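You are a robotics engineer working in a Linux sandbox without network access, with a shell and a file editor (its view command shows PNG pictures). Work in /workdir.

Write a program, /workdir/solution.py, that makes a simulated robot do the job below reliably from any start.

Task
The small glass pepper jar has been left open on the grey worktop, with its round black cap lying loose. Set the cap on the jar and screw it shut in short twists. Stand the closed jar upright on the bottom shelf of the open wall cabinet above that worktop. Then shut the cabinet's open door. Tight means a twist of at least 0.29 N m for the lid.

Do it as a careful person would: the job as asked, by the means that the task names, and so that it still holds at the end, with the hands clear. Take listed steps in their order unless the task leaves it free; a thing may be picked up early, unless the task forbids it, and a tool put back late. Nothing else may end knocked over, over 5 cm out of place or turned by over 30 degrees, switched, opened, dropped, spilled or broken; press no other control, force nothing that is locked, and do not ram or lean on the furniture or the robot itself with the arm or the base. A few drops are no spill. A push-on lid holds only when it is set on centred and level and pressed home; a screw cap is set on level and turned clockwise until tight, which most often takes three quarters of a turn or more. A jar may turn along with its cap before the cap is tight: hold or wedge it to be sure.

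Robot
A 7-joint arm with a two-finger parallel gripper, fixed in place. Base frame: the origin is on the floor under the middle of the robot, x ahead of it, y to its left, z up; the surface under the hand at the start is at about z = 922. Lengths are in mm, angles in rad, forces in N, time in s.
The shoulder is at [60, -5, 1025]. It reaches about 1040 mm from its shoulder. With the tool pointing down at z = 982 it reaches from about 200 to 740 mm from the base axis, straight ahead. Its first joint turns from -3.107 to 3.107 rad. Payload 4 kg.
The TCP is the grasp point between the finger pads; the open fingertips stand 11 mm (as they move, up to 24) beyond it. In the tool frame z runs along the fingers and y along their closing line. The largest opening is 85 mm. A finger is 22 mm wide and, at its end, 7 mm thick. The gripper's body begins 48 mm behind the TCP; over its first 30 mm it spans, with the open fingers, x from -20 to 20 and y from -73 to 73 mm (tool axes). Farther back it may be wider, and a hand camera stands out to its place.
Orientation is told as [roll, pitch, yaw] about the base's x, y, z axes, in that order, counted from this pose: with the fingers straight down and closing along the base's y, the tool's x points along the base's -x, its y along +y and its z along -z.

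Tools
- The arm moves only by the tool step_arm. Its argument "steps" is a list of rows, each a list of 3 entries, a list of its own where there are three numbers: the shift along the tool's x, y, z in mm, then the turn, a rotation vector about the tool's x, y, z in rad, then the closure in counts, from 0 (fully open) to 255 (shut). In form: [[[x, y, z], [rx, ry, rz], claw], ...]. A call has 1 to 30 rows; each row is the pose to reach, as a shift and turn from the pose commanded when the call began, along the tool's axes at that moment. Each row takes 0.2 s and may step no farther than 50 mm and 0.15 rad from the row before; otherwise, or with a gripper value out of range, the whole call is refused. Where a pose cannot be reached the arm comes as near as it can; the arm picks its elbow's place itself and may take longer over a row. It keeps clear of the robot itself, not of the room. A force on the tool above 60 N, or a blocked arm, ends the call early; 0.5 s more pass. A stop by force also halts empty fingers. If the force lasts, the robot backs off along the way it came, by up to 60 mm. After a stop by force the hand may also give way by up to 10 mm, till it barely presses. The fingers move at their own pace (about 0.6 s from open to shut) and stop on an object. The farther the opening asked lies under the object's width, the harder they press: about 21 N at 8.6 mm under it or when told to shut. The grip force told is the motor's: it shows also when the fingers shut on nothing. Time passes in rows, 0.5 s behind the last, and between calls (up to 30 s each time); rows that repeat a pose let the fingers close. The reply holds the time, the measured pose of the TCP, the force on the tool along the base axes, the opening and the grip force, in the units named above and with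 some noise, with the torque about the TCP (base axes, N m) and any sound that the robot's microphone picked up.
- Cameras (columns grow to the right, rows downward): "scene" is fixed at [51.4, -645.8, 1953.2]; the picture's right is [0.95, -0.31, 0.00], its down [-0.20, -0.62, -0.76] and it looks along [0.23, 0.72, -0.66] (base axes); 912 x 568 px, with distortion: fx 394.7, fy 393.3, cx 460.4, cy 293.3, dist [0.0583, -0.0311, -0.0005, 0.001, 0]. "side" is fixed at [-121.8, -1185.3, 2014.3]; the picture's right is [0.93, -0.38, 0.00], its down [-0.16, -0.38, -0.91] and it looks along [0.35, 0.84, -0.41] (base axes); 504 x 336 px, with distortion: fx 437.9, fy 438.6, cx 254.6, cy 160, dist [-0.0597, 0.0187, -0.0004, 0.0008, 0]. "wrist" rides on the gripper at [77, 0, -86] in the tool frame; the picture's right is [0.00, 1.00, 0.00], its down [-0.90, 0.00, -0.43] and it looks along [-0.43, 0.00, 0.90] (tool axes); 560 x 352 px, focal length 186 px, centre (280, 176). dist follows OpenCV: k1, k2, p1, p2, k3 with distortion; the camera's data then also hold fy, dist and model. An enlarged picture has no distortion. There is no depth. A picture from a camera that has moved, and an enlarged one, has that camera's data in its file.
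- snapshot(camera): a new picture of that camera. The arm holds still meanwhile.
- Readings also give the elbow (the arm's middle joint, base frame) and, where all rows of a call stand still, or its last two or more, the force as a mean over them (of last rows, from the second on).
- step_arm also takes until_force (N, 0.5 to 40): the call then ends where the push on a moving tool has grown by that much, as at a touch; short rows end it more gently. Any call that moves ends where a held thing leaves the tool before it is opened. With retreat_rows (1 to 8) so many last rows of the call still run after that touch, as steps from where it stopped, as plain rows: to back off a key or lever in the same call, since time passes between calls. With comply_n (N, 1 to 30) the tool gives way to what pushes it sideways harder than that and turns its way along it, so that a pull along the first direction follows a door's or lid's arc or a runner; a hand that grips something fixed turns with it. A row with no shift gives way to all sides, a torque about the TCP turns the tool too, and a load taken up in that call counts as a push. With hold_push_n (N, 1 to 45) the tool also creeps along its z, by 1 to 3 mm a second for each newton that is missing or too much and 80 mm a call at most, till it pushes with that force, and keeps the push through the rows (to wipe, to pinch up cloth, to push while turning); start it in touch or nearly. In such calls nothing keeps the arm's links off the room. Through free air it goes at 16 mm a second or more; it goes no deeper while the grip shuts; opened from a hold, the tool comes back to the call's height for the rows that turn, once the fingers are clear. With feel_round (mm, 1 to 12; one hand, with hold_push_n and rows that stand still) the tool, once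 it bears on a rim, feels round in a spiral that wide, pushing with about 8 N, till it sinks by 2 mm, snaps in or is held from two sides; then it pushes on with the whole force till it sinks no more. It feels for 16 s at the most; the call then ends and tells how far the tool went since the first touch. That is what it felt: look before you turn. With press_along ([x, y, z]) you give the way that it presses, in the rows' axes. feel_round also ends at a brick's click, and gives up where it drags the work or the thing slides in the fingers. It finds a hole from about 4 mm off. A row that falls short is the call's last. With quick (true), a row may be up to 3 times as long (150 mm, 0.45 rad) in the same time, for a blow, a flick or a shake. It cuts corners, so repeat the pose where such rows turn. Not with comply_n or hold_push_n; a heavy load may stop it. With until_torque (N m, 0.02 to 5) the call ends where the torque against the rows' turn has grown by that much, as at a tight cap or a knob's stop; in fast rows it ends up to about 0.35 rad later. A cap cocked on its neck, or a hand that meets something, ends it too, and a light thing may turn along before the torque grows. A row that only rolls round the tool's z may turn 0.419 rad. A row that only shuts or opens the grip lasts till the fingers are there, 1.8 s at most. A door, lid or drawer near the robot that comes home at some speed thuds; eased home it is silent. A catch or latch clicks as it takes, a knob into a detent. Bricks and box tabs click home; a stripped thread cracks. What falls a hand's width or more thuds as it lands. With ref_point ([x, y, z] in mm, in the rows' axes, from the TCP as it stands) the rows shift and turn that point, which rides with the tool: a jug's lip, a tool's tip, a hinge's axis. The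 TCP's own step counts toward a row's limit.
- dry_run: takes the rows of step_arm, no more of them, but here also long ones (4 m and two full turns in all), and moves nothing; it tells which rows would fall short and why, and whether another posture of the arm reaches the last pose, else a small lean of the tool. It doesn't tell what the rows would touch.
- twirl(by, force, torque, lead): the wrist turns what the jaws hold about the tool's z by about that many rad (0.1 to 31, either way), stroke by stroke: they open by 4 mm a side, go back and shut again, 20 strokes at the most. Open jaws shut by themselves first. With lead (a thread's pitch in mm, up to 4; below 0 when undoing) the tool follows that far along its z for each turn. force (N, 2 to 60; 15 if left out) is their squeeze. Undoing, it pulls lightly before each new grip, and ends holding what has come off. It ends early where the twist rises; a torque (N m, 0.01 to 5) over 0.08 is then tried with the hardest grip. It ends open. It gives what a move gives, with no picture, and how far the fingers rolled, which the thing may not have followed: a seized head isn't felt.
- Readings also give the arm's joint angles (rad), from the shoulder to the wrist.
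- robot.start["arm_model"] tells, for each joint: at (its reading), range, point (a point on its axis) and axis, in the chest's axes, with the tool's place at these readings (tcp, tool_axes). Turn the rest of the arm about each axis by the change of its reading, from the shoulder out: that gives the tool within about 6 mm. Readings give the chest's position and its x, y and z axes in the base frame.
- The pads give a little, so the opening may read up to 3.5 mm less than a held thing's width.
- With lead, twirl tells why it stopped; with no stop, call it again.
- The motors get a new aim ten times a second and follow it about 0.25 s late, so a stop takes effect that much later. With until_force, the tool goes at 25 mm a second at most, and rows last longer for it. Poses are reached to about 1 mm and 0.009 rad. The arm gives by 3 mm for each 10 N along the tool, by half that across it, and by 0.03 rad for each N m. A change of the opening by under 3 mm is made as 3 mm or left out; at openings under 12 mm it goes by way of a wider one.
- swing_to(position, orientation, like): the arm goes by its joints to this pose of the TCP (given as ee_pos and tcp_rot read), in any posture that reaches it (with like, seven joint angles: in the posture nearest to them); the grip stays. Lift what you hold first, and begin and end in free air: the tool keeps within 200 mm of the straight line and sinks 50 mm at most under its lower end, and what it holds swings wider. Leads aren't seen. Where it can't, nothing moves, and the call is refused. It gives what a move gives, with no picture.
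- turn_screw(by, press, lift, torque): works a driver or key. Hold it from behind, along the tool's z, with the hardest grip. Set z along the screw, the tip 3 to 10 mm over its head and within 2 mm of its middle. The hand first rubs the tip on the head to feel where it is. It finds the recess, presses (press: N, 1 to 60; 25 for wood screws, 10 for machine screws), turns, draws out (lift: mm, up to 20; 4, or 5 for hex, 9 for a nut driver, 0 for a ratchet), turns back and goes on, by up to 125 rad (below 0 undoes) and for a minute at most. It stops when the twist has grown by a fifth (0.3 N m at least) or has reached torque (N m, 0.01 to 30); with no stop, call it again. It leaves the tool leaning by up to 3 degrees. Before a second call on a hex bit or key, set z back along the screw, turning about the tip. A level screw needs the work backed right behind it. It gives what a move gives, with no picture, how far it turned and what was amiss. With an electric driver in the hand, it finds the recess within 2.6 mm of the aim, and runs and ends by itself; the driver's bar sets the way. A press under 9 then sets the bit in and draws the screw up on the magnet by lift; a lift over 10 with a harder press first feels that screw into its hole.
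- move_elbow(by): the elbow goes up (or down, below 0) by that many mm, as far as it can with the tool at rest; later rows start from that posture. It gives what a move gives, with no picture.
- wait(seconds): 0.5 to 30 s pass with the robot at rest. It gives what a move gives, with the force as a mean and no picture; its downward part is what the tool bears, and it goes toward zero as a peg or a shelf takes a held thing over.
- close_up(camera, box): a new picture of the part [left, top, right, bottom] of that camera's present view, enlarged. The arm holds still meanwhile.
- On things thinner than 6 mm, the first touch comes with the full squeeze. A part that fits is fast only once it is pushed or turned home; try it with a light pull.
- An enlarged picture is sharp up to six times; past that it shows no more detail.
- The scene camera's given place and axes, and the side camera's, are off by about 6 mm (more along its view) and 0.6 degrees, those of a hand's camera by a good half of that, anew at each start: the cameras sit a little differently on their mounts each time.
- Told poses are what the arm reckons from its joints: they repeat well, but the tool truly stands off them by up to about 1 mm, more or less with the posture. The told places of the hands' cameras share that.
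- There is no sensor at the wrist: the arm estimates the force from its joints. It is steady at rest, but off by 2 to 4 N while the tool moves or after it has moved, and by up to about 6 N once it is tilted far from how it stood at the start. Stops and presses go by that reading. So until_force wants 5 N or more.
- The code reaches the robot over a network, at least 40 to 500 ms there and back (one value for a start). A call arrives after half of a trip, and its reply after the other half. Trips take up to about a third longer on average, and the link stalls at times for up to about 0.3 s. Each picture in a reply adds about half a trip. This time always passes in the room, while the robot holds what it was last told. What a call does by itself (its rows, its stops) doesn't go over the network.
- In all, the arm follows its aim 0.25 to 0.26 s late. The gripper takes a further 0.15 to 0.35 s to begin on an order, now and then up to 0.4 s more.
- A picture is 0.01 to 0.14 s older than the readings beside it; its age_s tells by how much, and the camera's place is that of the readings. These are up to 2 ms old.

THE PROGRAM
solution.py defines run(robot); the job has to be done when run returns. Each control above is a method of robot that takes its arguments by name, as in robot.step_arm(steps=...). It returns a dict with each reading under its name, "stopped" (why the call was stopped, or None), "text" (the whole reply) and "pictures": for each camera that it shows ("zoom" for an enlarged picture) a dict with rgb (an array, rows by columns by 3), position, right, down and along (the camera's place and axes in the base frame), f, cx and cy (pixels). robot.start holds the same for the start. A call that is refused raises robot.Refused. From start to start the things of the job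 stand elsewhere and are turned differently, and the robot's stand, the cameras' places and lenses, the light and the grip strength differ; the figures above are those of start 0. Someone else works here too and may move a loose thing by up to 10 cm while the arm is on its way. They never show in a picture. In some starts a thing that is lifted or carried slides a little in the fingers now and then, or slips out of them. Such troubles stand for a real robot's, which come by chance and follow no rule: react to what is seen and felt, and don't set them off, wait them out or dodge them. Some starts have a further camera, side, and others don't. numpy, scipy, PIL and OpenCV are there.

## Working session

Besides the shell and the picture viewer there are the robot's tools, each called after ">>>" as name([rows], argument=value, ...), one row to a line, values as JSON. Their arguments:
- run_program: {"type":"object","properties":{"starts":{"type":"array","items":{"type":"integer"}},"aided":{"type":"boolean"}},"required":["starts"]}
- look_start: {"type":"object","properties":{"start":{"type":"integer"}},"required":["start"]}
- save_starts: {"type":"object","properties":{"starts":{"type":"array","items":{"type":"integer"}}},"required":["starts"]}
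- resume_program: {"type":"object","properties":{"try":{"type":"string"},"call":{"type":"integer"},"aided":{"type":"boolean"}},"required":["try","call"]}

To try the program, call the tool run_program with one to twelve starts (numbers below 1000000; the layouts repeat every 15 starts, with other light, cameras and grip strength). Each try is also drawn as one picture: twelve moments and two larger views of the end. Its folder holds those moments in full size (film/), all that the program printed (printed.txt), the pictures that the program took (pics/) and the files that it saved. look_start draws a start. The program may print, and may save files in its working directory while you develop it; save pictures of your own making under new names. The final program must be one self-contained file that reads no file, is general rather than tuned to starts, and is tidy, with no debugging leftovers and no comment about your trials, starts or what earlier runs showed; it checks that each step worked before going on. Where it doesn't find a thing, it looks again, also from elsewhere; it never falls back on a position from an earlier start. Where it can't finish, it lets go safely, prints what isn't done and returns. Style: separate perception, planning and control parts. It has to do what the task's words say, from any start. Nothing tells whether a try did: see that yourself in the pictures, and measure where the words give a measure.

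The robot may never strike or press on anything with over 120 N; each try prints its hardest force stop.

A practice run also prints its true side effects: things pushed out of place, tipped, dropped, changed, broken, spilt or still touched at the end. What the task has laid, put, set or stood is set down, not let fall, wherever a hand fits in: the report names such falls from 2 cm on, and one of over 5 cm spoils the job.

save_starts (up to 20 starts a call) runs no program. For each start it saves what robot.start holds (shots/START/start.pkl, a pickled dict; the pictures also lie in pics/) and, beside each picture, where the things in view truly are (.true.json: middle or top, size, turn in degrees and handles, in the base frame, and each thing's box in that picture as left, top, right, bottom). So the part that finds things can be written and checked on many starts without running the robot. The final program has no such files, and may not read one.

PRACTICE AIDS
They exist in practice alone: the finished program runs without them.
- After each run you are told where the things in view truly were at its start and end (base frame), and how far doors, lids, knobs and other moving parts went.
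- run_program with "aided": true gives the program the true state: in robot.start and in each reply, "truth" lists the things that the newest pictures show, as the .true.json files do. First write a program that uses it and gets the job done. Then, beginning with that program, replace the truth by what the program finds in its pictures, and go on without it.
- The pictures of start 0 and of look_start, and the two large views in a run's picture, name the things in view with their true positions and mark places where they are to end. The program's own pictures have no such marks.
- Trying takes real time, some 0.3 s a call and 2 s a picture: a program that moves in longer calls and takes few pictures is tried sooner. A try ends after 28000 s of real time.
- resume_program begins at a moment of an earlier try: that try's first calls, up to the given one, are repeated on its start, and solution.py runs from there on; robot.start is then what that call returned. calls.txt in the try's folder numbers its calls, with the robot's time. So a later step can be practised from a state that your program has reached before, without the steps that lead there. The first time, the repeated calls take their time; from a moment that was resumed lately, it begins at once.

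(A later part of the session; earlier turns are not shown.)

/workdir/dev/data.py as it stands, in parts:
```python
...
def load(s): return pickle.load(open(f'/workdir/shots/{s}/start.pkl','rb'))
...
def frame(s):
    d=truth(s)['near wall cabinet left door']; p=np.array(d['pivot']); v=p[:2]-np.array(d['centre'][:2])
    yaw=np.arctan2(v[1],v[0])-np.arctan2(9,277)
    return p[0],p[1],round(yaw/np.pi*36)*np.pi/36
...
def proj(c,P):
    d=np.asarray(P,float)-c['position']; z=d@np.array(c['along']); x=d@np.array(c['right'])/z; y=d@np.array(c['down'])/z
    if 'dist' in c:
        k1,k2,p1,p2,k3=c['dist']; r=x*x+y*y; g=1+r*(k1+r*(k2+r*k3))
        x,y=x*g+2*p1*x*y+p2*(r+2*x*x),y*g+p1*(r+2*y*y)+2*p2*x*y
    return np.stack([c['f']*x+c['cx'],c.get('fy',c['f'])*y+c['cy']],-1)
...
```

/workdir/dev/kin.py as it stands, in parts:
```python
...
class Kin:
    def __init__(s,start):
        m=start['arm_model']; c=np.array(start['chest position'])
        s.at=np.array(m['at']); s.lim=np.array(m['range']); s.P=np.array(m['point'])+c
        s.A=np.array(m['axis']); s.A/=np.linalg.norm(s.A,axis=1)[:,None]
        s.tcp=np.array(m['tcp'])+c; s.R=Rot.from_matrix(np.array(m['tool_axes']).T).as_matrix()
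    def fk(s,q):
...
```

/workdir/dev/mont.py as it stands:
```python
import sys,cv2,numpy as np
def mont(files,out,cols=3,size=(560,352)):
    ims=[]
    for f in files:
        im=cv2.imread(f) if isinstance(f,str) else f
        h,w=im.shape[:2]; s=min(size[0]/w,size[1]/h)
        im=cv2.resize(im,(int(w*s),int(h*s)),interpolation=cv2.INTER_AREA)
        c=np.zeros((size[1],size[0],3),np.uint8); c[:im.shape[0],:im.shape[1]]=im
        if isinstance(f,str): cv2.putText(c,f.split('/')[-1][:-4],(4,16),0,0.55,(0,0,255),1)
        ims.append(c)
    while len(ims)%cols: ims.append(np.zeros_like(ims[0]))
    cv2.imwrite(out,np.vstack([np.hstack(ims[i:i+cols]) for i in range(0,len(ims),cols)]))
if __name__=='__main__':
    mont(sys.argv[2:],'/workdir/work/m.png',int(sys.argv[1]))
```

View /workdir/work/m.png

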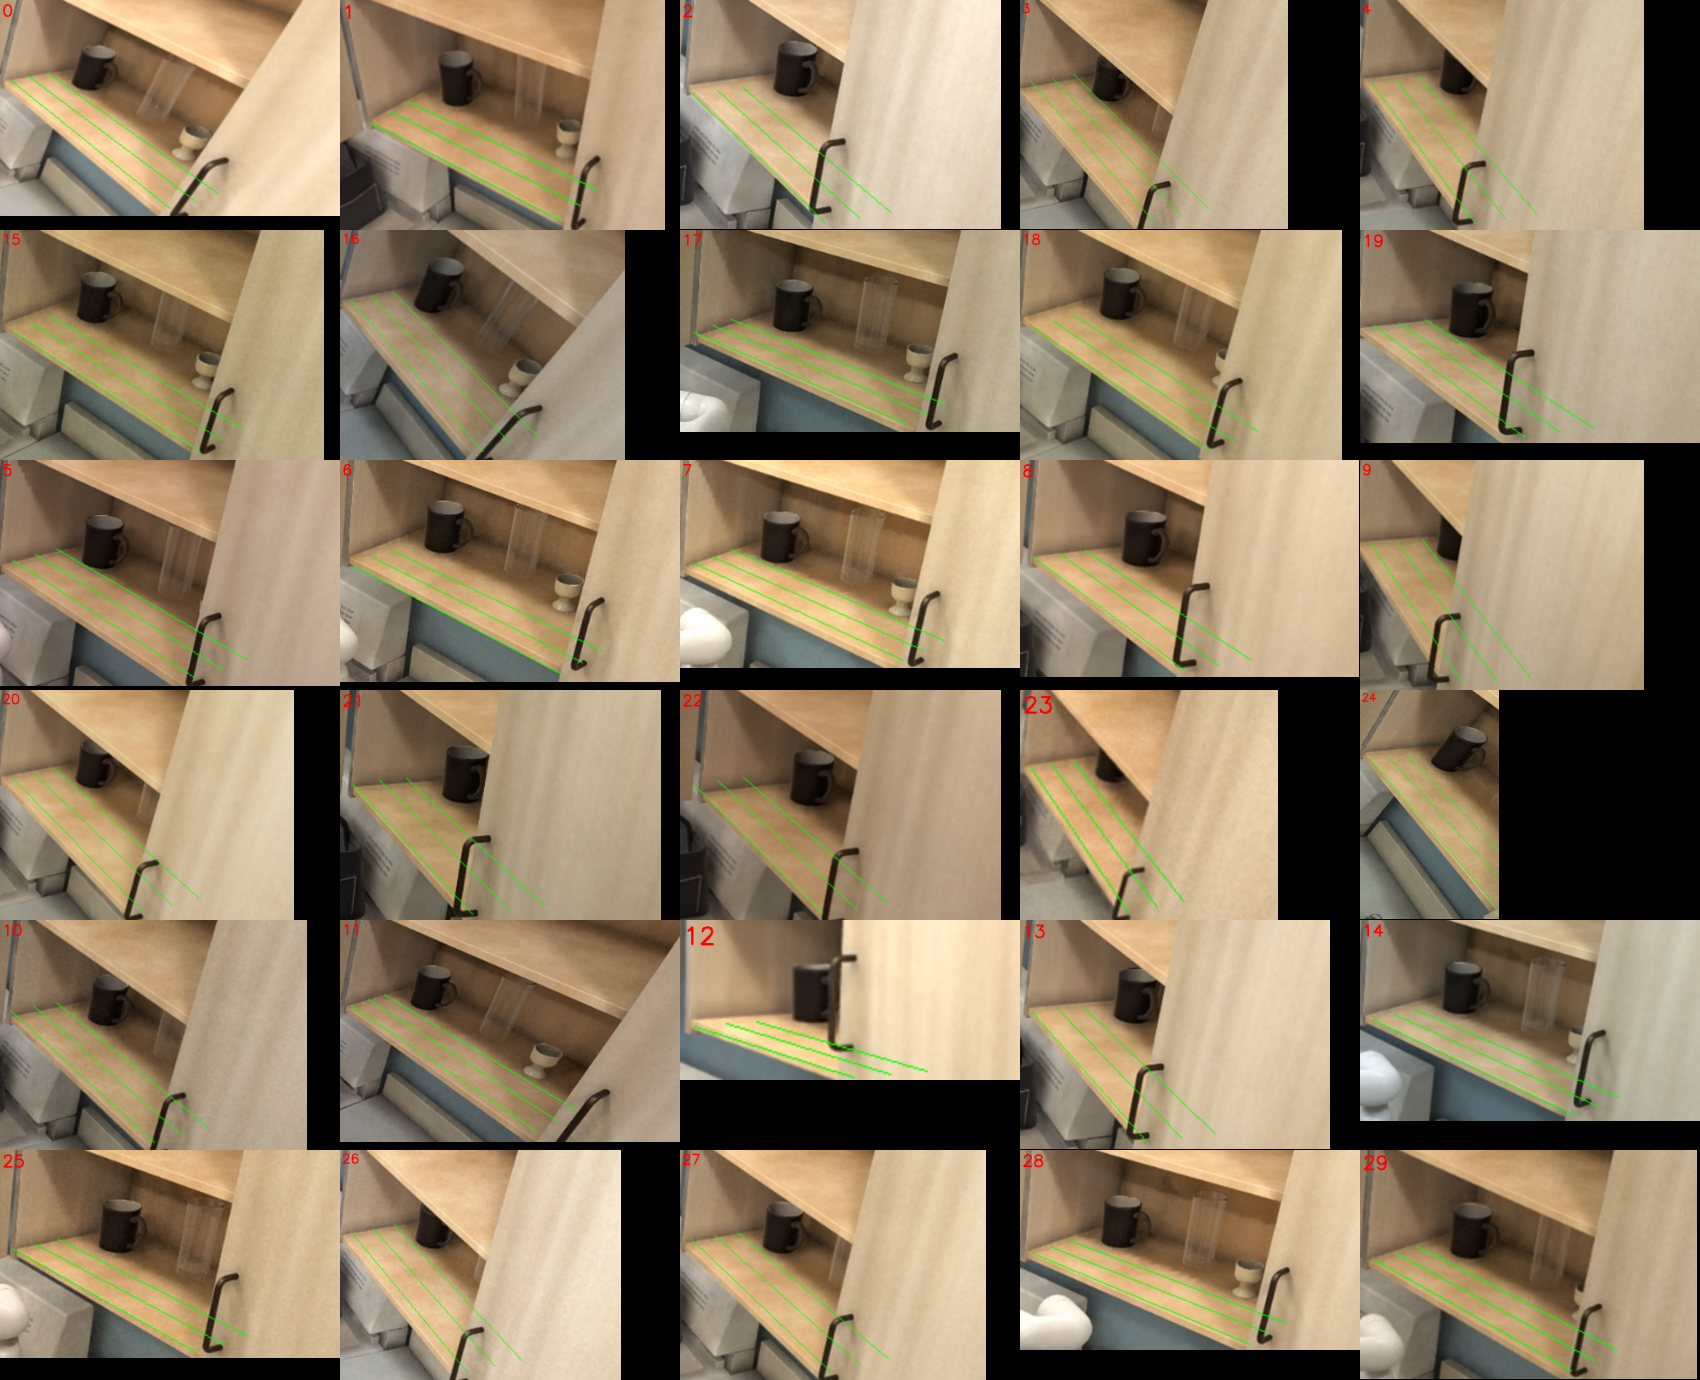

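```bash
mkdir -p /workdir/src; cd /workdir; cat > src/p0_common.py <<'E'
"""Cap the pepper jar, stand it in the wall cabinet and shut the cabinet's door.

The file has four parts: geometry, perception, planning and control. Lengths are in mm, angles
in rad. The furniture is described in a kitchen frame (origin under the hinge of the open door,
x into the cabinet, y to the left); where that frame lies, and where the jar and the cap are,
is found in the pictures.
"""
from collections import namedtuple

import cv2
import numpy as np
from scipy import ndimage, optimize
from scipy.spatial.transform import Rotation

# ======================================================================================
# Geometry
# ======================================================================================

WORKTOP_Z = 922.0
WORKTOP_FRONT, WORKTOP_BACK, WORKTOP_LEFT, WORKTOP_RIGHT = -345.0, 290.0, 8.0, -1175.0
CABINET_Z, SHELF_Z, SHELF_FRONT = 1368.0, 1382.0, 38.0
DOOR_WIDTH, DOOR_THICKNESS, DOOR_TOP = 554.0, 18.0, 2128.0

JAR_RADIUS, JAR_HEIGHT = 21.5, 100.0
CAP_RADIUS, CAP_HEIGHT = 19.5, 18.0
CLOSED_HEIGHT = 104.0
PALM_DEPTH = 49.0

UP = np.array([0.0, 0.0, 1.0])
TOOL_AT_ZERO = np.diag([-1.0, 1.0, -1.0])

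Pose = namedtuple("Pose", "pos rot")


class Trouble(Exception):
    """A step did not work."""


def turn(vector):
    return Rotation.from_rotvec(vector).as_matrix()


def turn_between(rot_a, rot_b):
    """Rotation vector from one orientation to another, in the axes of the first."""
    return Rotation.from_matrix(rot_a.T @ rot_b).as_rotvec()


def heading(angle):
    return np.array([np.cos(angle), np.sin(angle), 0.0])


def bearing(vector):
    return float(np.arctan2(vector[1], vector[0]))


def at_height(place, z):
    return np.array([place[0], place[1], z], float)


def tool_rot(azimuth, dip):
    """Fingers toward the azimuth and dipped below level, closing sideways, camera on top."""
    ahead = heading(azimuth)
    z = np.cos(dip) * ahead - np.sin(dip) * UP
    x = np.sin(dip) * ahead + np.cos(dip) * UP
    return np.column_stack([x, np.cross(z, x), z])


def top_down(place, z, azimuth):
    return Pose(at_height(place, z), tool_rot(azimuth, np.pi / 2))


def shifted(pose, shift):
    return Pose(pose.pos + shift, pose.rot)


def straight_line(start, goal, step, angle_step):
    """Evenly spaced poses after the start, up to the goal."""
    shift, spin = goal.pos - start.pos, turn_between(start.rot, goal.rot)
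    count = int(max(np.linalg.norm(shift) / step, np.linalg.norm(spin) / angle_step)) + 1
    return [Pose(start.pos + shift * k / count, start.rot @ turn(spin * k / count))
            for k in range(1, count + 1)]


class Kitchen:
    """Where the kitchen frame lies in the base frame, and how far the door stands open."""

    def __init__(self, x, y, yaw, door=np.pi / 2):
        self.origin, self.yaw, self.door = np.array([x, y, 0.0]), yaw, door
        self.rot = turn(yaw * UP)

    def to_base(self, points):
        return np.asarray(points, float) @ self.rot.T + self.origin

    def from_base(self, points):
        return (np.asarray(points, float) - self.origin) @ self.rot


def door_points(angle, points):
    """Kitchen coordinates of points given as (from the hinge, out of the outer face, z)."""
    along = [-np.sin(angle), -np.cos(angle), 0.0]
    out = [-np.cos(angle), np.sin(angle), 0.0]
    return np.asarray(points, float) @ np.array([along, out, UP])


E
cat > src/p2_planning.py <<'E'
# ======================================================================================
# Planning
# ======================================================================================

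# Boxes (x0, x1, y0, y1, z0, z1) in the kitchen frame.
FURNITURE = np.array([
    [WORKTOP_FRONT, 300, WORKTOP_RIGHT, WORKTOP_LEFT, 0, WORKTOP_Z],
    [280, 400, -1500, 1200, 0, 2400],                    # wall
    [-450, 300, 8, 800, 0, 990],                         # range
    [-100, 300, 170, 800, 0, 1240],                      # what stands on the range
    [190, 300, 8, 800, 0, 1170],                         # its back panel
    [110, 300, -1100, -760, 0, 1210],                    # far corner of the worktop
    [-1300, WORKTOP_FRONT, -1500, -630, 0, 905],         # carcass beside the robot
    [20, 300, -556, 0, CABINET_Z, SHELF_Z],              # bottom shelf
    [190, 300, -556, 0, SHELF_Z, 1540],                  # crockery at its back
    [20, 300, -556, 0, 1630, DOOR_TOP],                  # upper shelves
    [0, 300, -18, 0, CABINET_Z, DOOR_TOP],               # left side
    [0, 300, -1120, -556, CABINET_Z, DOOR_TOP],          # right half
    [-38, 0, -605, -575, 1425, 1560],                    # its handle
    [-10, 300, 0, 800, 1650, DOOR_TOP],                  # cabinet over the range
], float)

# Boxes in the coordinates of door_points: the leaf and its handle.
DOOR = np.array([[0, DOOR_WIDTH, -DOOR_THICKNESS, 0, CABINET_Z, DOOR_TOP],
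                 [505, 530, 0, 40, 1422, 1555]], float)

# Boxes in the base frame: the robot's camera mast, its head and the stand.
STAND = np.array([[-85, 15, 115, 190, 700, 1500],
                  [-100, 85, 65, 220, 1500, 1640],
                  [-130, 190, -130, 200, 0, 790]], float)

# Spheres (x, y, z, radius) in the tool frame that cover the hand and the open fingers.
HAND = np.array([[0, 0, -255, 50], [0, 0, -205, 50], [0, 0, -160, 52], [0, 0, -118, 48],
                 [0, 0, -82, 42], [60, 25, -165, 36], [60, -25, -165, 36], [77, 0, -95, 32],
                 [-42, 0, -110, 22], [0, 48, -62, 30], [0, -48, -62, 30]], float)
FINGERS = np.array([[0, 52, -25, 20], [0, -52, -25, 20], [0, 47, 0, 16], [0, -47, 0, 16]], float)


def box_distance(points, boxes):
    """Distance from each point to the nearest box, below zero inside one."""
    gap = np.maximum(boxes[:, 0::2] - points[..., None, :], points[..., None, :] - boxes[:, 1::2])
    return (np.linalg.norm(np.maximum(gap, 0), axis=-1) + np.minimum(gap.max(-1), 0)).min(-1)


class Kinematics:
    """The arm's chain of joints. All methods take an array of postures, one to a row."""

    def __init__(self, start):
        model, chest = start["arm_model"], np.array(start["chest position"])
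        self.zero, self.limits = np.array(model["at"]), np.array(model["range"])
        self.points = np.array(model["point"]) + chest
        self.axes = np.array(model["axis"]) / np.linalg.norm(model["axis"], axis=1)[:, None]
        self.tcp = np.array(model["tcp"]) + chest
        self.tool = Rotation.from_matrix(np.array(model["tool_axes"]).T).as_matrix()
        self.shoulder = np.array([*self.points[0, :2], self.points[1, 2]])

    def forward(self, q):
        """The tool's place and orientation, and a point and the axis of each joint."""
        rot, shift = np.tile(np.eye(3), (len(q), 1, 1)), np.zeros((len(q), 3))
        points, axes = [], []
        for i, (point, axis) in enumerate(zip(self.points, self.axes)):
            points.append(rot @ point + shift)
            axes.append(rot @ axis)
            rot = rot @ turn(np.outer(q[:, i] - self.zero[i], axis))
            shift = points[-1] - rot @ point
        return rot @ self.tcp + shift, rot @ self.tool, np.stack(points, 1), np.stack(axes, 1)

    def pose(self, posture):
        pos, rot, _, _ = self.forward(posture[None])
        return Pose(pos[0], rot[0])

    def solve(self, q, pose, rounds):
        """Bring postures to a pose by the least joint motion; also tells which got there."""
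        for _ in range(rounds):
            pos, rot, points, axes = self.forward(q)
            spin = Rotation.from_matrix(pose.rot @ rot.transpose(0, 2, 1)).as_rotvec()
            error = np.hstack([(pose.pos - pos) / 1000, spin])
            jacobian = np.concatenate([np.cross(axes, pos[:, None] - points) / 1000, axes], 2)
            normal = jacobian.transpose(0, 2, 1) @ jacobian + 1e-5 * np.eye(6)
            change = (jacobian @ np.linalg.solve(normal, error[..., None]))[..., 0]
            q = q + change / np.maximum(1, np.abs(change).max(1, keepdims=True) / 0.4)
        return q, np.linalg.norm(error, axis=1) < 2e-3

    def freedom(self, q):
        """How far the joints are from their limits, and the elbow from being stretched out."""
        ends = np.minimum(q - self.limits[:, 0], self.limits[:, 1] - q).min(1)
        return np.minimum(ends, q[:, 3] - 0.25)


class Planner:
    """Chooses postures and routes that keep the arm clear of the room."""

    def __init__(self, kinematics, kitchen):
        self.arm, self.kitchen = kinematics, kitchen
        self.random = np.random.default_rng(0)
        self.loose = {}

    def clearance(self, q, door=None, working=False):
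        """Least gap of the links and of the hand. At work the fingers may touch things."""
        pos, rot, points, _ = self.arm.forward(q)
        shoulder, elbow, wrist = points[:, 1], points[:, 3], points[:, 5]
        links = [shoulder + k * (elbow - shoulder) for k in (0.4, 0.55, 0.7, 0.85, 1.0)]
        links += [elbow + k * (wrist - elbow) for k in (0.2, 0.4, 0.6, 0.8, 1.0)]
        hand = HAND if working else np.vstack([HAND, FINGERS])
        centres = np.concatenate([np.stack(links, 1),
                                  pos[:, None] + hand[:, :3] @ rot.transpose(0, 2, 1)], 1)
        radii = np.r_[50, 50, 50, 55, 65, 55, 48, 48, 50, 55, hand[:, 3]]
        inside = self.kitchen.from_base(centres)
        door_axes = door_points(self.kitchen.door if door is None else door, np.eye(3))
        gaps = np.minimum(box_distance(inside, FURNITURE), box_distance(centres, STAND))
        gaps = np.minimum(gaps, box_distance(inside @ door_axes.T, DOOR))
        for place, radius, height in self.loose.values():
            box = np.array([[place[0] - radius, place[0] + radius, place[1] - radius,
                             place[1] + radius, 0, WORKTOP_Z + height]])
            gaps = np.minimum(gaps, box_distance(centres, box))
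        gaps -= radii
        return gaps[:, :len(links)].min(1), gaps[:, len(links):].min(1)

    def rehearse(self, q, poses, doors=None):
        """Follow straight lines through the poses as step_arm does, from each posture.

        Gives the least ease on the way (1 is ample room, 0 a collision or a joint's end) and
        the last postures.
        """
        ease = np.ones(len(q))
        for i, goal in enumerate(poses):
            for pose in straight_line(poses[max(i - 1, 0)], goal, 40, 0.2):
                q, reached = self.arm.solve(q, pose, 3)
                links, hand = self.clearance(q, None if doors is None else doors[i], True)
                ease = np.minimum.reduce([ease, links / 50, hand / 8, self.arm.freedom(q) / 0.25,
                                          np.where(reached, 1, -1)])
        return ease, q

    def postures(self, pose, now):
        """A spread of postures that put the tool at the pose."""
        azimuth = bearing(pose.pos - 300 * pose.rot[:, 2] - self.arm.shoulder)
        swivel = np.repeat(np.linspace(-1.6, 1.6, 13), 3)
        seeds = np.zeros((len(swivel), 7))
        seeds[:, 0], seeds[:, 1], seeds[:, 2] = azimuth + swivel, 0.3 + 0.3 * swivel ** 2, swivel
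        seeds[:, 3], seeds[:, 5] = 1.6, np.tile([1.2, -1.0, -0.3], 13)
        q, reached = self.arm.solve(np.vstack([seeds, now]), pose, 25)
        q = (q[reached] + np.pi) % (2 * np.pi) - np.pi
        flipped = q * [1, 1, 1, 1, 1, -1, 1] - np.pi * np.sign(q) * [0, 0, 0, 0, 1, 0, 1]
        q = np.vstack([q, flipped])
        return q[self.arm.freedom(q) > 0]

    def best_posture(self, poses, now, doors=None):
        """The posture at the first pose from which the others are best followed, and its ease."""
        q = self.postures(poses[0], now)
        if not len(q):
            return None, -1.0
        ease, _ = self.rehearse(q, poses, doors)
        awkward = np.abs(q[:, [2, 4, 6]]).sum(1) + 2 * (q[:, 1] < 0)
        best = np.argmax(ease - 0.03 * np.abs(q - now).max(1) - 0.02 * awkward)
        return q[best], float(ease[best])

    def route(self, start, goal):
        """Postures between which the arm can swing by its joints, ending at the goal."""
        def room(q):
            links, hand = self.clearance(q)
            return np.where(self.arm.freedom(q) > -0.2, np.minimum(links, hand), -1)

        needed = min(40.0, *(room(np.array([start, goal])) - 6))

        def free(a, b):
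            return room(np.linspace(a, b, int(np.abs(b - a).max() / 0.04) + 2)).min() >= needed

        if free(start, goal):
            return [goal]
        trees = [[start]], [[goal]]
        low, high = self.arm.limits[:, 0] + 0.1, self.arm.limits[:, 1] - 0.1
        for attempt in range(1500):
            growing, other = trees[attempt % 2], trees[1 - attempt % 2]
            aim = start + self.random.random() * (goal - start)
            aim = np.clip(aim + self.random.normal(0, min(0.3 + attempt / 200, 1.2), 7), low, high)
            branch = min(growing, key=lambda path: np.linalg.norm(path[-1] - aim))
            aim = branch[-1] + (aim - branch[-1]) * min(1, 0.7 / np.abs(aim - branch[-1]).max())
            if not free(branch[-1], aim):
                continue
            growing.append(branch + [aim])
            meeting = min(other, key=lambda path: np.linalg.norm(path[-1] - aim))
            if free(aim, meeting[-1]):
                path = growing[-1] + meeting[::-1]
                return self._shortened(path[::-1] if attempt % 2 else path, free)
        raise Trouble("no free way for the arm")

    @staticmethod
    def _shortened(path, free):
        short, i = [], 0
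        while i < len(path) - 1:
            i = next(j for j in range(len(path) - 1, i, -1) if j == i + 1 or free(path[i], path[j]))
            short.append(path[i])
        return short


E
cat > dev/lib.py <<'E'
import sys; sys.path.insert(0,'/workdir/dev')
import glob,time
for _f in sorted(glob.glob('/workdir/src/p[0-9]*.py')): exec(compile(open(_f).read(),_f,'exec'))
import data
from mont import mont
np.set_printoptions(suppress=True,precision=2,linewidth=160)
E
cat > dev/t1.py <<'E'
from lib import *
for s in (0,1,2,3,4,8):
    d=data.load(s); K=Kitchen(*data.frame(s)); kin=Kinematics(d); P=Planner(kin,K); q0=np.array(d['joint angles'])
    S=K.from_base(kin.shoulder)
    print('start',s,'shoulder',S,'clear',P.clearance(q0[None]))
    t=time.time()
    for x,y,z in ((-270,-400,1160),(-200,-400,1160)):
        p=K.to_base([x,y,z]); pose=top_down(p,z,K.yaw)
        q,e=P.best_posture([pose],q0); t1=time.time(); r=P.route(q0,q)
        print('  look',q,e,len(r),round(t1-t,2),round(time.time()-t1,2))
        for w in r[:-1]: print('     via',w,K.from_base(kin.pose(w).pos))
E
python3 dev/t1.py
```

```text
start 0 shoulder [-665.3 -245.9 1024.8] clear (array([23.82]), array([191.2]))
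  look [-0.42  0.27 -0.06  1.17  0.02  1.7   0.36] 1.0 1 0.02 0.01
  look [-0.34  0.45 -0.04  0.91  0.02  1.78  0.31] 1.0 1 0.06 0.01
start 1 shoulder [-714.9 -195.9 1024.6] clear (array([50.51]), array([55.35]))
  look [-0.45  0.45 -0.04  0.91  0.02  1.78  0.42] 1.0 1 0.01 0.0
  look [-0.39  0.67 -0.04  0.52  0.03  1.95  0.37] 0.38575965025777137 1 0.03 0.0
start 2 shoulder [-615.1 -296.1 1024.8] clear (array([151.67]), array([191.31]))Traceback (most recent call last):
  File "/workdir/dev/t1.py", line 9, in <module>
    q,e=P.best_posture([pose],q0); t1=time.time(); r=P.route(q0,q)
                                                     ~~~~~~~^^^^^^
  File "/workdir/src/p2_planning.py", line 185, in route
    raise Trouble("no free way for the arm")
lib.Trouble: no free way for the arm
```

```bash
cd /workdir; cat > dev/t2.py <<'E'
from lib import *
L=[]
for s,n in ((8,'side'),(23,'scene'),(26,'side'),(15,'side'),(0,'scene'),(4,'side'),(1,'scene'),(3,'scene')):
    c=data.load(s)['pictures'][n]; im=cv2.resize(c['rgb'][...,::-1],None,fx=3,fy=3)
    allp=[]
    for b in STAND[:2]:
        C=np.array([[b[i],b[2+j],b[4+k]] for i in (0,1) for j in (0,1) for k in (0,1)])
        uv=((data.proj(c,C)+.5)*3).astype(int); allp.append(uv)
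        for i in range(8):
            for m in (1,2,4):
                if i&m==0: cv2.line(im,tuple(uv[i]),tuple(uv[i|m]),(0,255,0) if (i&1==0 and (i|m)&1==0) else (0,0,255),1)
    u,v=allp[1].mean(0).astype(int); r=int(np.ptp(allp[1],axis=0).max()*0.9)
    L.append(im[max(v-r,0):v+r,max(u-r,0):u+r].copy())
mont([l for l in L if l.size],'work/m.png',4,(400,400))
E
python3 dev/t2.py
```

```text
(no output)
```

View /workdir/work/m.png

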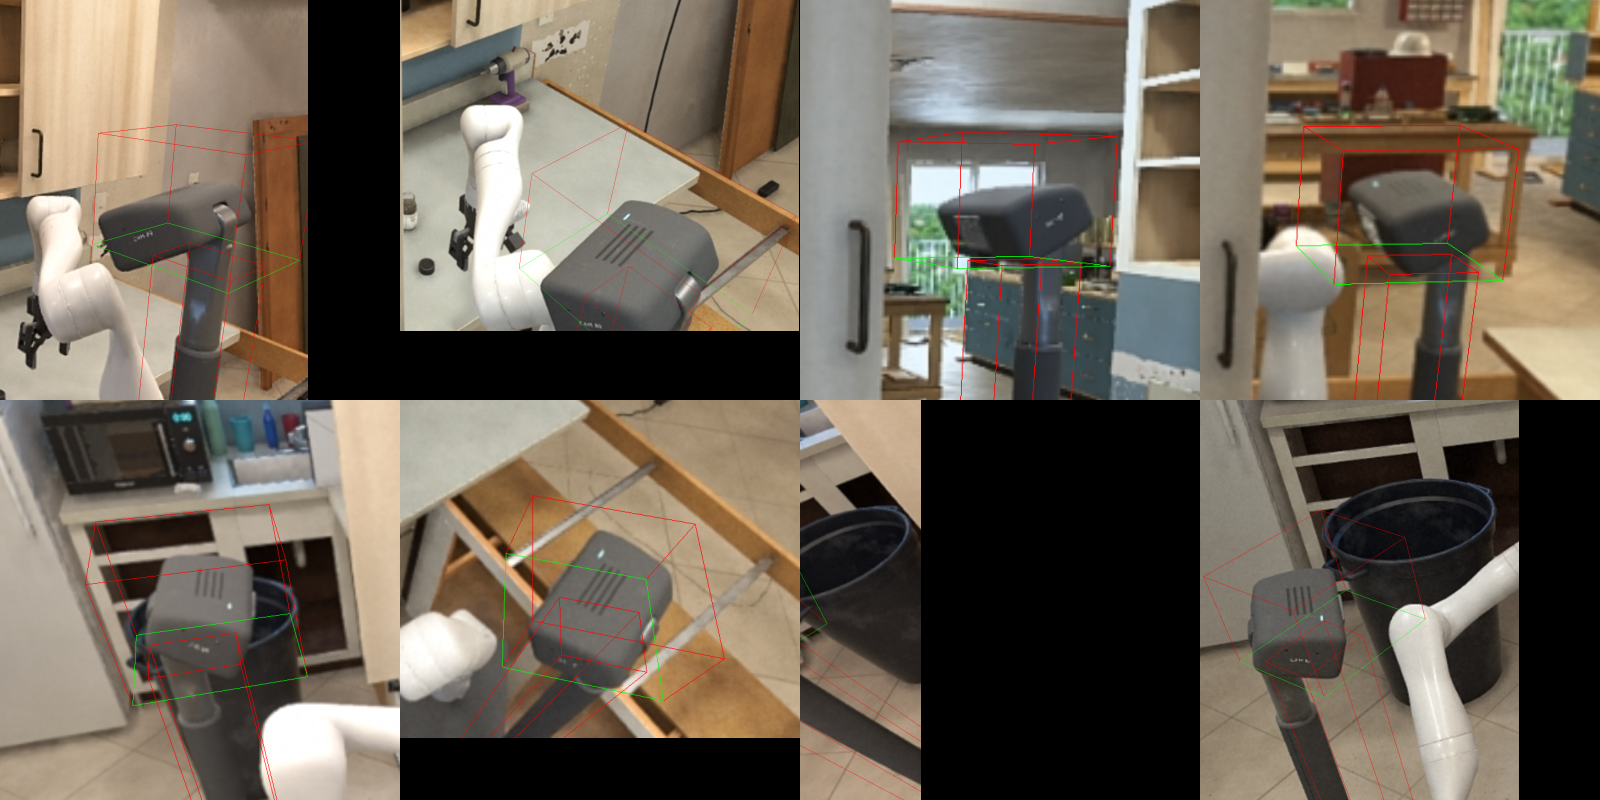

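```bash
cd /workdir; python3 - <<'E'
import re
f='src/p2_planning.py'; s=open(f).read()
s=s.replace("""[[-85, 15, 115, 190, 700, 1500],
                  [-100, 85, 65, 220, 1500, 1640],""","""[[-75, 0, 120, 190, 700, 1505],
                  [-85, 60, 85, 210, 1505, 1600],""").replace("needed = min(40.0,","needed = min(30.0,")
open(f,'w').write(s)
E
python3 dev/t1.py
cat > dev/t3.py <<'E'
from lib import *
import itertools
def door_pose(K,th,rho,lean,side,out,z,spin=0):
    al,n,_=door_points(th,np.eye(3))
    zt=UP-np.tan(lean)*n+np.tan(side)*al; zt/=np.linalg.norm(zt)
    x=n-(n@zt)*zt; x/=np.linalg.norm(x)
    R=np.column_stack([x,np.cross(zt,x),zt])@turn([0,0,spin])
    tip=door_points(th,[rho,out,z])
    return Pose(K.to_base(tip-20*zt),K.rot@R)
fr=[(0,)+data.frame(s) for s in (0,1,2,3,4,8)]
d=data.load(0); kin=Kinematics(d); q0=np.array([-0.3,0.3,0,2.2,0,-0.9,0])
ths=np.radians(np.arange(90,-1,-10))
res=[]
for rho,l0,l1,s0,s1,spin in itertools.product((420,470),(0,),(0.3,0.7),(0,0.3,0.6),(0,0.3),(0,np.pi)):
    E=[]
    for f in fr:
        K=Kitchen(*f[1:]); P=Planner(kin,K)
        poses=[door_pose(K,ths[0],rho,l0,s0,50,1300,spin),door_pose(K,ths[0],rho,l0,s0,50,1400,spin)]+[door_pose(K,t,rho,l1+(l0-l1)*t/ths[0],s1+(s0-s1)*t/ths[0],11,1400,spin) for t in ths]
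        q,e=P.best_posture(poses,q0,[ths[0]]*2+list(ths)); E.append(e)
    res.append((min(E),np.mean(E),rho,l0,l1,s0,s1,round(spin,1),np.round(E,2),q))
for r in sorted(res,key=lambda r:-r[0]-.2*r[1])[:14]: print(r[2:])
E
time python3 dev/t3.py
```

```text
start 0 shoulder [-665.3 -245.9 1024.8] clear (array([43.01]), array([191.2]))
  look [-0.42  0.27 -0.06  1.17  0.02  1.7   0.36] 1.0 1 0.02 0.01
  look [-0.34  0.45 -0.04  0.91  0.02  1.78  0.31] 1.0 1 0.04 0.01
start 1 shoulder [-714.9 -195.9 1024.6] clear (array([50.51]), array([55.35]))
  look [-0.45  0.45 -0.04  0.91  0.02  1.78  0.42] 1.0 1 0.01 0.0
  look [-0.39  0.67 -0.04  0.52  0.03  1.95  0.37] 0.38575965025777137 1 0.04 0.0
start 2 shoulder [-615.1 -296.1 1024.8] clear (array([161.4]), array([191.31]))
  look [-0.34  0.11 -0.05  1.37  0.01  1.66  0.29] 1.0 1 0.02 0.0
  look [-0.27  0.28 -0.04  1.16  0.01  1.7   0.24] 1.0 1 0.04 0.0
start 3 shoulder [-732.56 -253.14 1024.8 ] clear (array([8.28]), array([30.84]))
  look [-1.12  0.44 -0.04  0.93  0.02  1.77  0.3 ] 1.0 4 0.01 0.24
     via [-1.62 -1.24 -0.44  1.35 -1.08  1.92 -2.7 ] [-680.04  179.42 1224.09]
     via [-1.68 -0.59 -0.28  1.43 -0.38  1.8  -2.29] [-528.67 -211.61 1304.78]
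     via [-1.87  0.32 -1.01  0.81 -0.15  1.84 -0.56] [-318.   -320.06 1327.15]
  look [-1.06  0.66 -0.02  0.54  0.02  1.94  0.27] 0.41211004452625577 4 0.27 0.31
     via [-1.95 -1.47 -2.13  1.04 -1.17  1.94 -2.56] [-879.95  184.74  709.46]
     via [-1.81 -0.51 -1.36  2.08 -0.67  1.84 -2.68] [-737.51  -16.98 1030.51]
     via [-2.58 -0.49 -0.72  1.63 -0.45  1.66 -2.26] [-470.72 -349.42 1186.48]
start 4 shoulder [-682.99 -353.48 1024.7 ] clear (array([59.2]), array([99.77]))
  look [-0.91  0.25 -0.01  1.2   0.    1.69  0.11] 1.0 3 0.02 0.73
     via [-2.77 -0.53 -0.36  0.94 -0.43  1.85 -0.68] [-489.27 -509.67 1455.77]
     via [-2.76  0.17 -0.17  0.74 -0.24  1.88 -0.84] [-723.   -776.51 1350.91]
  look [-0.89  0.44 -0.    0.93  0.    1.77  0.1 ] 1.0 3 0.76 0.48
     via [-2.81 -0.23 -0.37  0.43  0.48  1.89 -2.56] [-786.28 -554.4  1599.61]
     via [-2.7   0.3  -0.3   0.66 -0.22  1.85 -2.68] [-667.47 -825.57 1334.35]
start 8 shoulder [-665.2 -346.1 1024.7] clear (array([42.18]), array([191.45]))
  look [-0.15  0.21 -0.02  1.26  0.    1.68  0.14] 1.0 3 0.01 0.83
     via [-2.92 -0.72 -0.97  0.92 -1.53  0.83 -0.96] [-118.31 -707.3  1596.61]
     via [-2.93 -0.02 -1.01  1.1  -1.89  0.8  -0.68] [-589.48 -820.15 1749.76]
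  look [-0.12  0.39 -0.01  1.01  0.    1.75  0.12] 1.0 3 0.86 0.96
     via [-2.84 -0.26 -0.56  2.01 -1.23  1.9  -1.4 ] [-489.35 -619.82 1250.85]
     via [-2.58  0.54 -0.63  1.88 -0.63  1.93 -1.29] [-606.63 -557.53 1146.21]
(420, 0, 0.3, 0.3, 0, 3.1, array([-1.19, -1.19, -1.19, -1.19, -1.19, -1.19]), array([ 0.33,  1.31, -1.02,  1.55,  1.59, -2.03,  0.31]))
(420, 0, 0.3, 0.3, 0.3, 3.1, array([-1.19, -1.19, -1.19, -1.19, -1.19, -1.19]), array([ 0.33,  1.31, -1.02,  1.55,  1.59, -2.03,  0.31]))
(420, 0, 0.7, 0.3, 0, 3.1, array([-1.19, -1.19, -1.19, -1.19, -1.19, -1.19]), array([ 0.33,  1.31, -1.02,  1.55,  1.59, -2.03,  0.31]))
(420, 0, 0.7, 0.3, 0.3, 3.1, array([-1.19, -1.19, -1.19, -1.19, -1.19, -1.19]), array([ 0.33,  1.31, -1.02,  1.55,  1.59, -2.03,  0.31]))
(470, 0, 0.3, 0.3, 0.3, 3.1, array([-1.19, -1.19, -1.19, -1.19, -1.19, -1.19]), array([ 0.36,  1.31, -1.05,  1.67,  1.64, -1.98,  0.46]))
(470, 0, 0.7, 0.3, 0, 3.1, array([-1.19, -1.19, -1.19, -1.19, -1.19, -1.19]), array([ 0.36,  1.31, -1.05,  1.67,  1.64, -1.98,  0.46]))
(470, 0, 0.7, 0.3, 0.3, 3.1, array([-1.19, -1.19, -1.19, -1.19, -1.19, -1.19]), array([ 0.36,  1.31, -1.05,  1.67,  1.64, -1.98,  0.46]))
(470, 0, 0.3, 0.3, 0, 3.1, array([-1.19, -1.19, -1.19, -1.19, -1.19, -1.19]), array([ 0.36,  1.31, -1.05,  1.67,  1.64, -1.98,  0.46]))
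(470, 0, 0.7, 0.3, 0, 0, array([-1.2, -1.2, -1.2, -1.2, -1.2, -1.2]), array([ 0.28,  1.66, -1.51,  1.67, -1.2 ,  1.51,  0.37]))
(470, 0, 0.7, 0.3, 0.3, 0, array([-1.2, -1.2, -1.2, -1.2, -1.2, -1.2]), array([ 0.28,  1.66, -1.51,  1.67, -1.2 ,  1.51,  0.37]))
(470, 0, 0.3, 0.3, 0, 0, array([-1.2, -1.2, -1.2, -1.2, -1.2, -1.2]), array([ 0.28,  1.66, -1.51,  1.67, -1.2 ,  1.51,  0.37]))
(470, 0, 0.3, 0.3, 0.3, 0, array([-1.2, -1.2, -1.2, -1.2, -1.2, -1.2]), array([ 0.28,  1.79, -1.68,  1.67, -1.07,  1.35,  0.3 ]))
(420, 0, 0.7, 0.3, 0, 0, array([-1.2, -1.2, -1.2, -1.2, -1.2, -1.2]), array([ 0.24,  1.64, -1.49,  1.55, -1.22,  1.58,  0.23]))
(420, 0, 0.3, 0.3, 0, 0, array([-1.2, -1.2, -1.2, -1.2, -1.2, -1.2]), array([ 0.25,  1.76, -1.66,  1.55, -1.09,  1.43,  0.17]))
real	0m18.734s
user	0m18.508s
sys	0m0.071s
```

```bash
cd /workdir; python3 - <<'E'
f='src/p2_planning.py'; s=open(f).read()
s=s.replace("""    [-450, 300, 8, 800, 0, 990],                         # range
    [-100, 300, 170, 800, 0, 1240],                      # what stands on the range
""","""    [-450, 300, 8, 800, 0, 940],                         # range
    [-370, 300, 170, 800, 0, 990],                       # what lies on it
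    [-100, 300, 170, 800, 0, 1240],
""").replace("""    [-1300, WORKTOP_FRONT, -1500, -630, 0, 905],         # carcass beside the robot
""","""    [-2000, 300, -2000, 2000, 0, 905],                   # all that stands on the floor
""").replace("""# Boxes in the base frame: the robot's camera mast, its head and the stand.""","""# Boxes in the base frame: the robot's camera mast, its head, and the unseen room behind.""").replace("[-130, 190, -130, 200, 0, 790]]","[-2000, -350, -2000, 2000, 0, 2400]]")
i=s.index('    def route(')
s=s[:i]+'''    def route(self, start, goal):
        """Postures between which the arm can swing by its joints, ending at the goal."""
        def room(q):
            return np.where(self.arm.freedom(q) > -0.2, np.minimum(*self.clearance(q)), -1)

        def free(a, b):
            return room(np.linspace(a, b, int(np.abs(b - a).max() / 0.04) + 2)).min() >= needed

        needed = min(30.0, *(room(np.array([start, goal])) - 5))
        if free(start, goal):
            return [goal]
        for spread in (0.3, 0.5, 0.7):
            share = self.random.uniform(-0.1, 1.1, (1500, 1)) + self.random.normal(0, 0.2, (1500, 7))
            nodes = start + np.clip(share, 0, 1) * (goal - start)
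            nodes += self.random.normal(0, spread, nodes.shape) * self.random.random((1500, 1))
            nodes = nodes[(room(nodes) > needed + 10) & (self.arm.freedom(nodes) > 0.1)]
            path = self._shortest_path(np.vstack([start, goal, nodes]), free)
            if path:
                return path
        raise Trouble("no free way for the arm")

    def _shortest_path(self, nodes, free):
        """From the first node to the second, moving elbow, wrist and tool as little as can be."""
        pos, _, points, _ = self.arm.forward(nodes)
        marks = np.hstack([pos, points[:, 3], points[:, 5], 120 * nodes])
        lengths = cdist(marks, marks) + 40
        lengths[cdist(nodes[:, :6], nodes[:, :6], "chebyshev") > 0.9] = 0
        for _ in range(150):
            _, before = dijkstra(lengths, indices=1, return_predecessors=True)
            if before[0] < 0:
                break
            path = [0]
            while path[-1] != 1:
                path.append(before[path[-1]])
            blocked = [(a, b) for a, b in zip(path, path[1:]) if not free(nodes[a], nodes[b])]
            if not blocked:
                return list(nodes[path[1:]])
            for a, b in blocked:
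                lengths[a, b] = lengths[b, a] = 0
        return None


'''
open(f,'w').write(s)
f='src/p0_common.py'; s=open(f).read()
s=s.replace("from scipy.spatial.transform","from scipy.sparse.csgraph import dijkstra\nfrom scipy.spatial.distance import cdist\nfrom scipy.spatial.transform")
open(f,'w').write(s)
E
sed -i 's/for x,y,z in ((-270,-400,1160),(-200,-400,1160))/for x,y,z in ((-270,-400,1160),)/' dev/t1.py; python3 dev/t1.py
sed -i 's/\[door_pose(K,ths\[0\],rho,l0,s0,50,1300,spin),door_pose/[door_pose/; s/\[ths\[0\]\]\*2/[ths[0]]/' dev/t3.py; python3 dev/t3.py
```

```text
start 0 shoulder [-665.3 -245.9 1024.8] clear (array([43.01]), array([191.2]))
  look [-0.42  0.27 -0.06  1.17  0.02  1.7   0.36] 1.0 1 0.02 0.01
start 1 shoulder [-714.9 -195.9 1024.6] clear (array([50.51]), array([55.35]))
  look [-0.45  0.45 -0.04  0.91  0.02  1.78  0.42] 1.0 1 0.02 0.0
start 2 shoulder [-615.1 -296.1 1024.8] clear (array([161.4]), array([191.31]))
  look [-0.34  0.11 -0.05  1.37  0.01  1.66  0.29] 1.0 1 0.01 0.0
start 3 shoulder [-732.56 -253.14 1024.8 ] clear (array([8.28]), array([30.84]))
(420, 0, 0.3, 0, 0.3, 0, array([0.75, 0.74, 0.8 , 1.  , 1.  , 0.8 ]), array([ 0.33,  1.4 , -1.48,  1.76, -1.72,  1.7 ,  0.5 ]))
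(420, 0, 0.3, 0, 0.3, 3.1, array([0.62, 1.  , 0.54, 1.  , 1.  , 0.9 ]), array([ 0.33,  1.37, -1.44,  1.76,  1.39, -1.73,  0.49]))
(420, 0, 0.3, 0.3, 0, 3.1, array([0.5, 0.5, 0.5, 0.5, 0.5, 0.5]), array([ 0.24,  1.36, -1.43,  1.54,  1.65, -1.64,  0.21]))
(420, 0, 0.3, 0, 0, 3.1, array([0.74, 0.57, 0.39, 0.96, 1.  , 1.  ]), array([ 0.33,  1.37, -1.44,  1.76,  1.39, -1.73,  0.49]))
(420, 0, 0.7, 0.3, 0, 3.1, array([0.5 , 0.5 , 0.45, 0.5 , 0.5 , 0.5 ]), array([ 0.24,  1.36, -1.43,  1.54,  1.65, -1.64,  0.21]))
(420, 0, 0.3, 0.3, 0, 0, array([0.5 , 0.5 , 0.45, 0.5 , 0.5 , 0.5 ]), array([ 0.24,  1.46, -1.57,  1.54, -1.39,  1.51,  0.2 ]))
(420, 0, 0.3, 0, 0, 0, array([0.73, 0.61, 0.38, 1.  , 1.  , 1.  ]), array([ 0.33,  1.4 , -1.48,  1.76, -1.72,  1.7 ,  0.5 ]))
(420, 0, 0.3, 0.3, 0.3, 3.1, array([0.5 , 0.5 , 0.44, 0.5 , 0.5 , 0.5 ]), array([ 0.24,  1.36, -1.43,  1.54,  1.65, -1.64,  0.21]))
(470, 0, 0.3, 0.3, 0, 0, array([0.5 , 0.5 , 0.41, 0.5 , 0.5 , 0.5 ]), array([ 0.28,  1.3 , -1.39,  1.66, -1.54,  1.67,  0.36]))
(420, 0, 0.3, 0.3, 0.3, 0, array([0.5 , 0.5 , 0.36, 0.5 , 0.5 , 0.5 ]), array([ 1.53,  1.46,  1.66,  1.59, -1.48, -1.79,  1.5 ]))
(420, 0, 0.7, 0, 0, 3.1, array([0.46, 0.96, 0.27, 1.  , 1.  , 0.59]), array([ 0.33,  1.37, -1.44,  1.76,  1.39, -1.73,  0.49]))
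(470, 0, 0.3, 0.3, 0, 3.1, array([0.5 , 0.43, 0.31, 0.45, 0.5 , 0.5 ]), array([ 0.29,  1.29, -1.37,  1.66,  1.59, -1.69,  0.36]))
(420, 0, 0.7, 0, 0, 0, array([0.57, 0.56, 0.26, 1.  , 1.  , 0.36]), array([ 0.33,  1.4 , -1.48,  1.76, -1.72,  1.7 ,  0.5 ]))
(420, 0, 0.7, 0.3, 0, 0, array([0.5 , 0.5 , 0.25, 0.5 , 0.5 , 0.5 ]), array([ 1.53,  1.46,  1.66,  1.59, -1.48, -1.79,  1.5 ]))Traceback (most recent call last):
  File "/workdir/dev/t1.py", line 9, in <module>
    q,e=P.best_posture([pose],q0); t1=time.time(); r=P.route(q0,q)
                                                     ~~~~~~~^^^^^^
  File "/workdir/src/p2_planning.py", line 177, in route
    raise Trouble("no free way for the arm")
lib.Trouble: no free way for the arm
```

```bash
cd /workdir; python3 - <<'E'
f='src/p2_planning.py'; s=open(f).read()
i=s.index('    def route(')
s=s[:i]+'''    def route(self, start, goal):
        """Postures between which the arm can swing by its joints, ending at the goal."""
        ends = np.array([start, goal])
        room_at_ends = np.minimum(*self.clearance(ends))

        def clear(q):
            """Less room is asked near the ends of the way, if they have less themselves."""
            asked = room_at_ends - 3 + 50 * cdist(q[:, :6], ends[:, :6], "chebyshev")
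            return np.minimum(*self.clearance(q)) >= np.minimum(asked.min(1), 30)

        def free(a, b):
            return clear(np.linspace(a, b, int(np.abs(b - a).max() / 0.03) + 2)).all()

        if free(start, goal):
            return [goal]
        for spread in (0.4, 0.6, 0.8, 0.6, 0.8):
            share = self.random.uniform(-0.2, 1.1, (2000, 1)) + self.random.normal(0, 0.2, (2000, 7))
            nodes = start + np.clip(share, 0, 1) * (goal - start)
            nodes += self.random.normal(0, spread, nodes.shape) * self.random.random((2000, 1))
            nodes = nodes[clear(nodes) & (self.arm.freedom(nodes) > 0.05)]
            path = self._shortest_path(np.vstack([ends, nodes]), clear, free)
            if path is not None:
                return self._without_detours(path, free)
        raise Trouble("no free way for the arm")

    def _shortest_path(self, nodes, clear, free):
        """From the first node to the second, moving elbow, wrist and tool as little as can be."""
        pos, _, points, _ = self.arm.forward(nodes)
        marks = np.hstack([pos / 2, points[:, 3], points[:, 5], 150 * nodes])
        lengths = cdist(marks, marks)
        nearest = np.argsort(lengths, axis=1)[:, 1:11]
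        linked = np.zeros(lengths.shape, bool)
        for column in nearest.T:
            linked[np.arange(len(nodes)), column] = clear((nodes + nodes[column]) / 2)
        linked[:2] = lengths[:2] < 300
        lengths *= linked | linked.T
        for _ in range(100):
            _, before = dijkstra(csr_matrix(lengths), indices=1, return_predecessors=True)
            if before[0] < 0:
                break
            path = [0]
            while path[-1] != 1:
                path.append(before[path[-1]])
            blocked = [(a, b) for a, b in zip(path, path[1:]) if not free(nodes[a], nodes[b])]
            if not blocked:
                return nodes[path]
            for a, b in blocked:
                lengths[a, b] = lengths[b, a] = 0
        return None

    @staticmethod
    def _without_detours(path, free):
        short, i = [], 0
        while i < len(path) - 1:
            i = next(j for j in range(len(path) - 1, i, -1) if j == i + 1 or free(path[i], path[j]))
            short.append(path[i])
        return short


'''
open(f,'w').write(s)
f='src/p0_common.py'; s=open(f).read()
s=s.replace("from scipy.sparse.csgraph","from scipy.sparse import csr_matrix\nfrom scipy.sparse.csgraph")
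open(f,'w').write(s)
E
cat > dev/t1.py <<'E'
from lib import *
for s in (3,4,8):
  for seed in range(4):
    d=data.load(s); K=Kitchen(*(np.array(data.frame(s))+np.random.normal(0,1,3)*[5,5,0.005])); kin=Kinematics(d); P=Planner(kin,K); q0=np.array(d['joint angles']); P.random=np.random.default_rng(seed)
    t=time.time()
    for x,y,z in ((-270,-400,1160),):
        p=K.to_base([x,y,z]); pose=top_down(p,z,K.yaw)
        q,e=P.best_posture([pose],q0); t1=time.time(); r=P.route(q0,q)
        print(s,'  look',q,e,len(r),round(t1-t,2),round(time.time()-t1,2),'sec',np.abs(np.diff([q0]+r,axis=0)).max(1).sum()/.35)
        for w in r[:-1]: print('     via',w,K.from_base(kin.pose(w).pos))
E
python3 dev/t1.py
```

```text
3   look [-1.12  0.43 -0.04  0.94  0.02  1.77  0.29] 1.0 6 0.02 2.42 sec 16.66767236711341
     via [-1.84 -0.75 -0.99  0.7  -1.03  1.96 -2.39] [-639.14  245.85 1313.21]
     via [-1.91 -0.79 -0.37  0.35 -0.18  1.28 -1.87] [-657.05   51.7  1771.93]
     via [-1.84 -0.72 -0.47  1.13  0.01  1.9  -1.85] [-584.88 -226.74 1394.59]
     via [-2.97 -0.25 -0.53  1.   -0.72  1.74 -2.28] [-495.46 -526.3  1430.64]
     via [-2.74 -0.02 -0.25  0.48 -0.49  1.73 -1.76] [-630.97 -621.04 1560.48]Traceback (most recent call last):
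  File "/workdir/dev/t1.py", line 8, in <module>
    q,e=P.best_posture([pose],q0); t1=time.time(); r=P.route(q0,q)
                                                     ~~~~~~~^^^^^^
  File "/workdir/src/p2_planning.py", line 181, in route
    raise Trouble("no free way for the arm")
lib.Trouble: no free way for the arm
```

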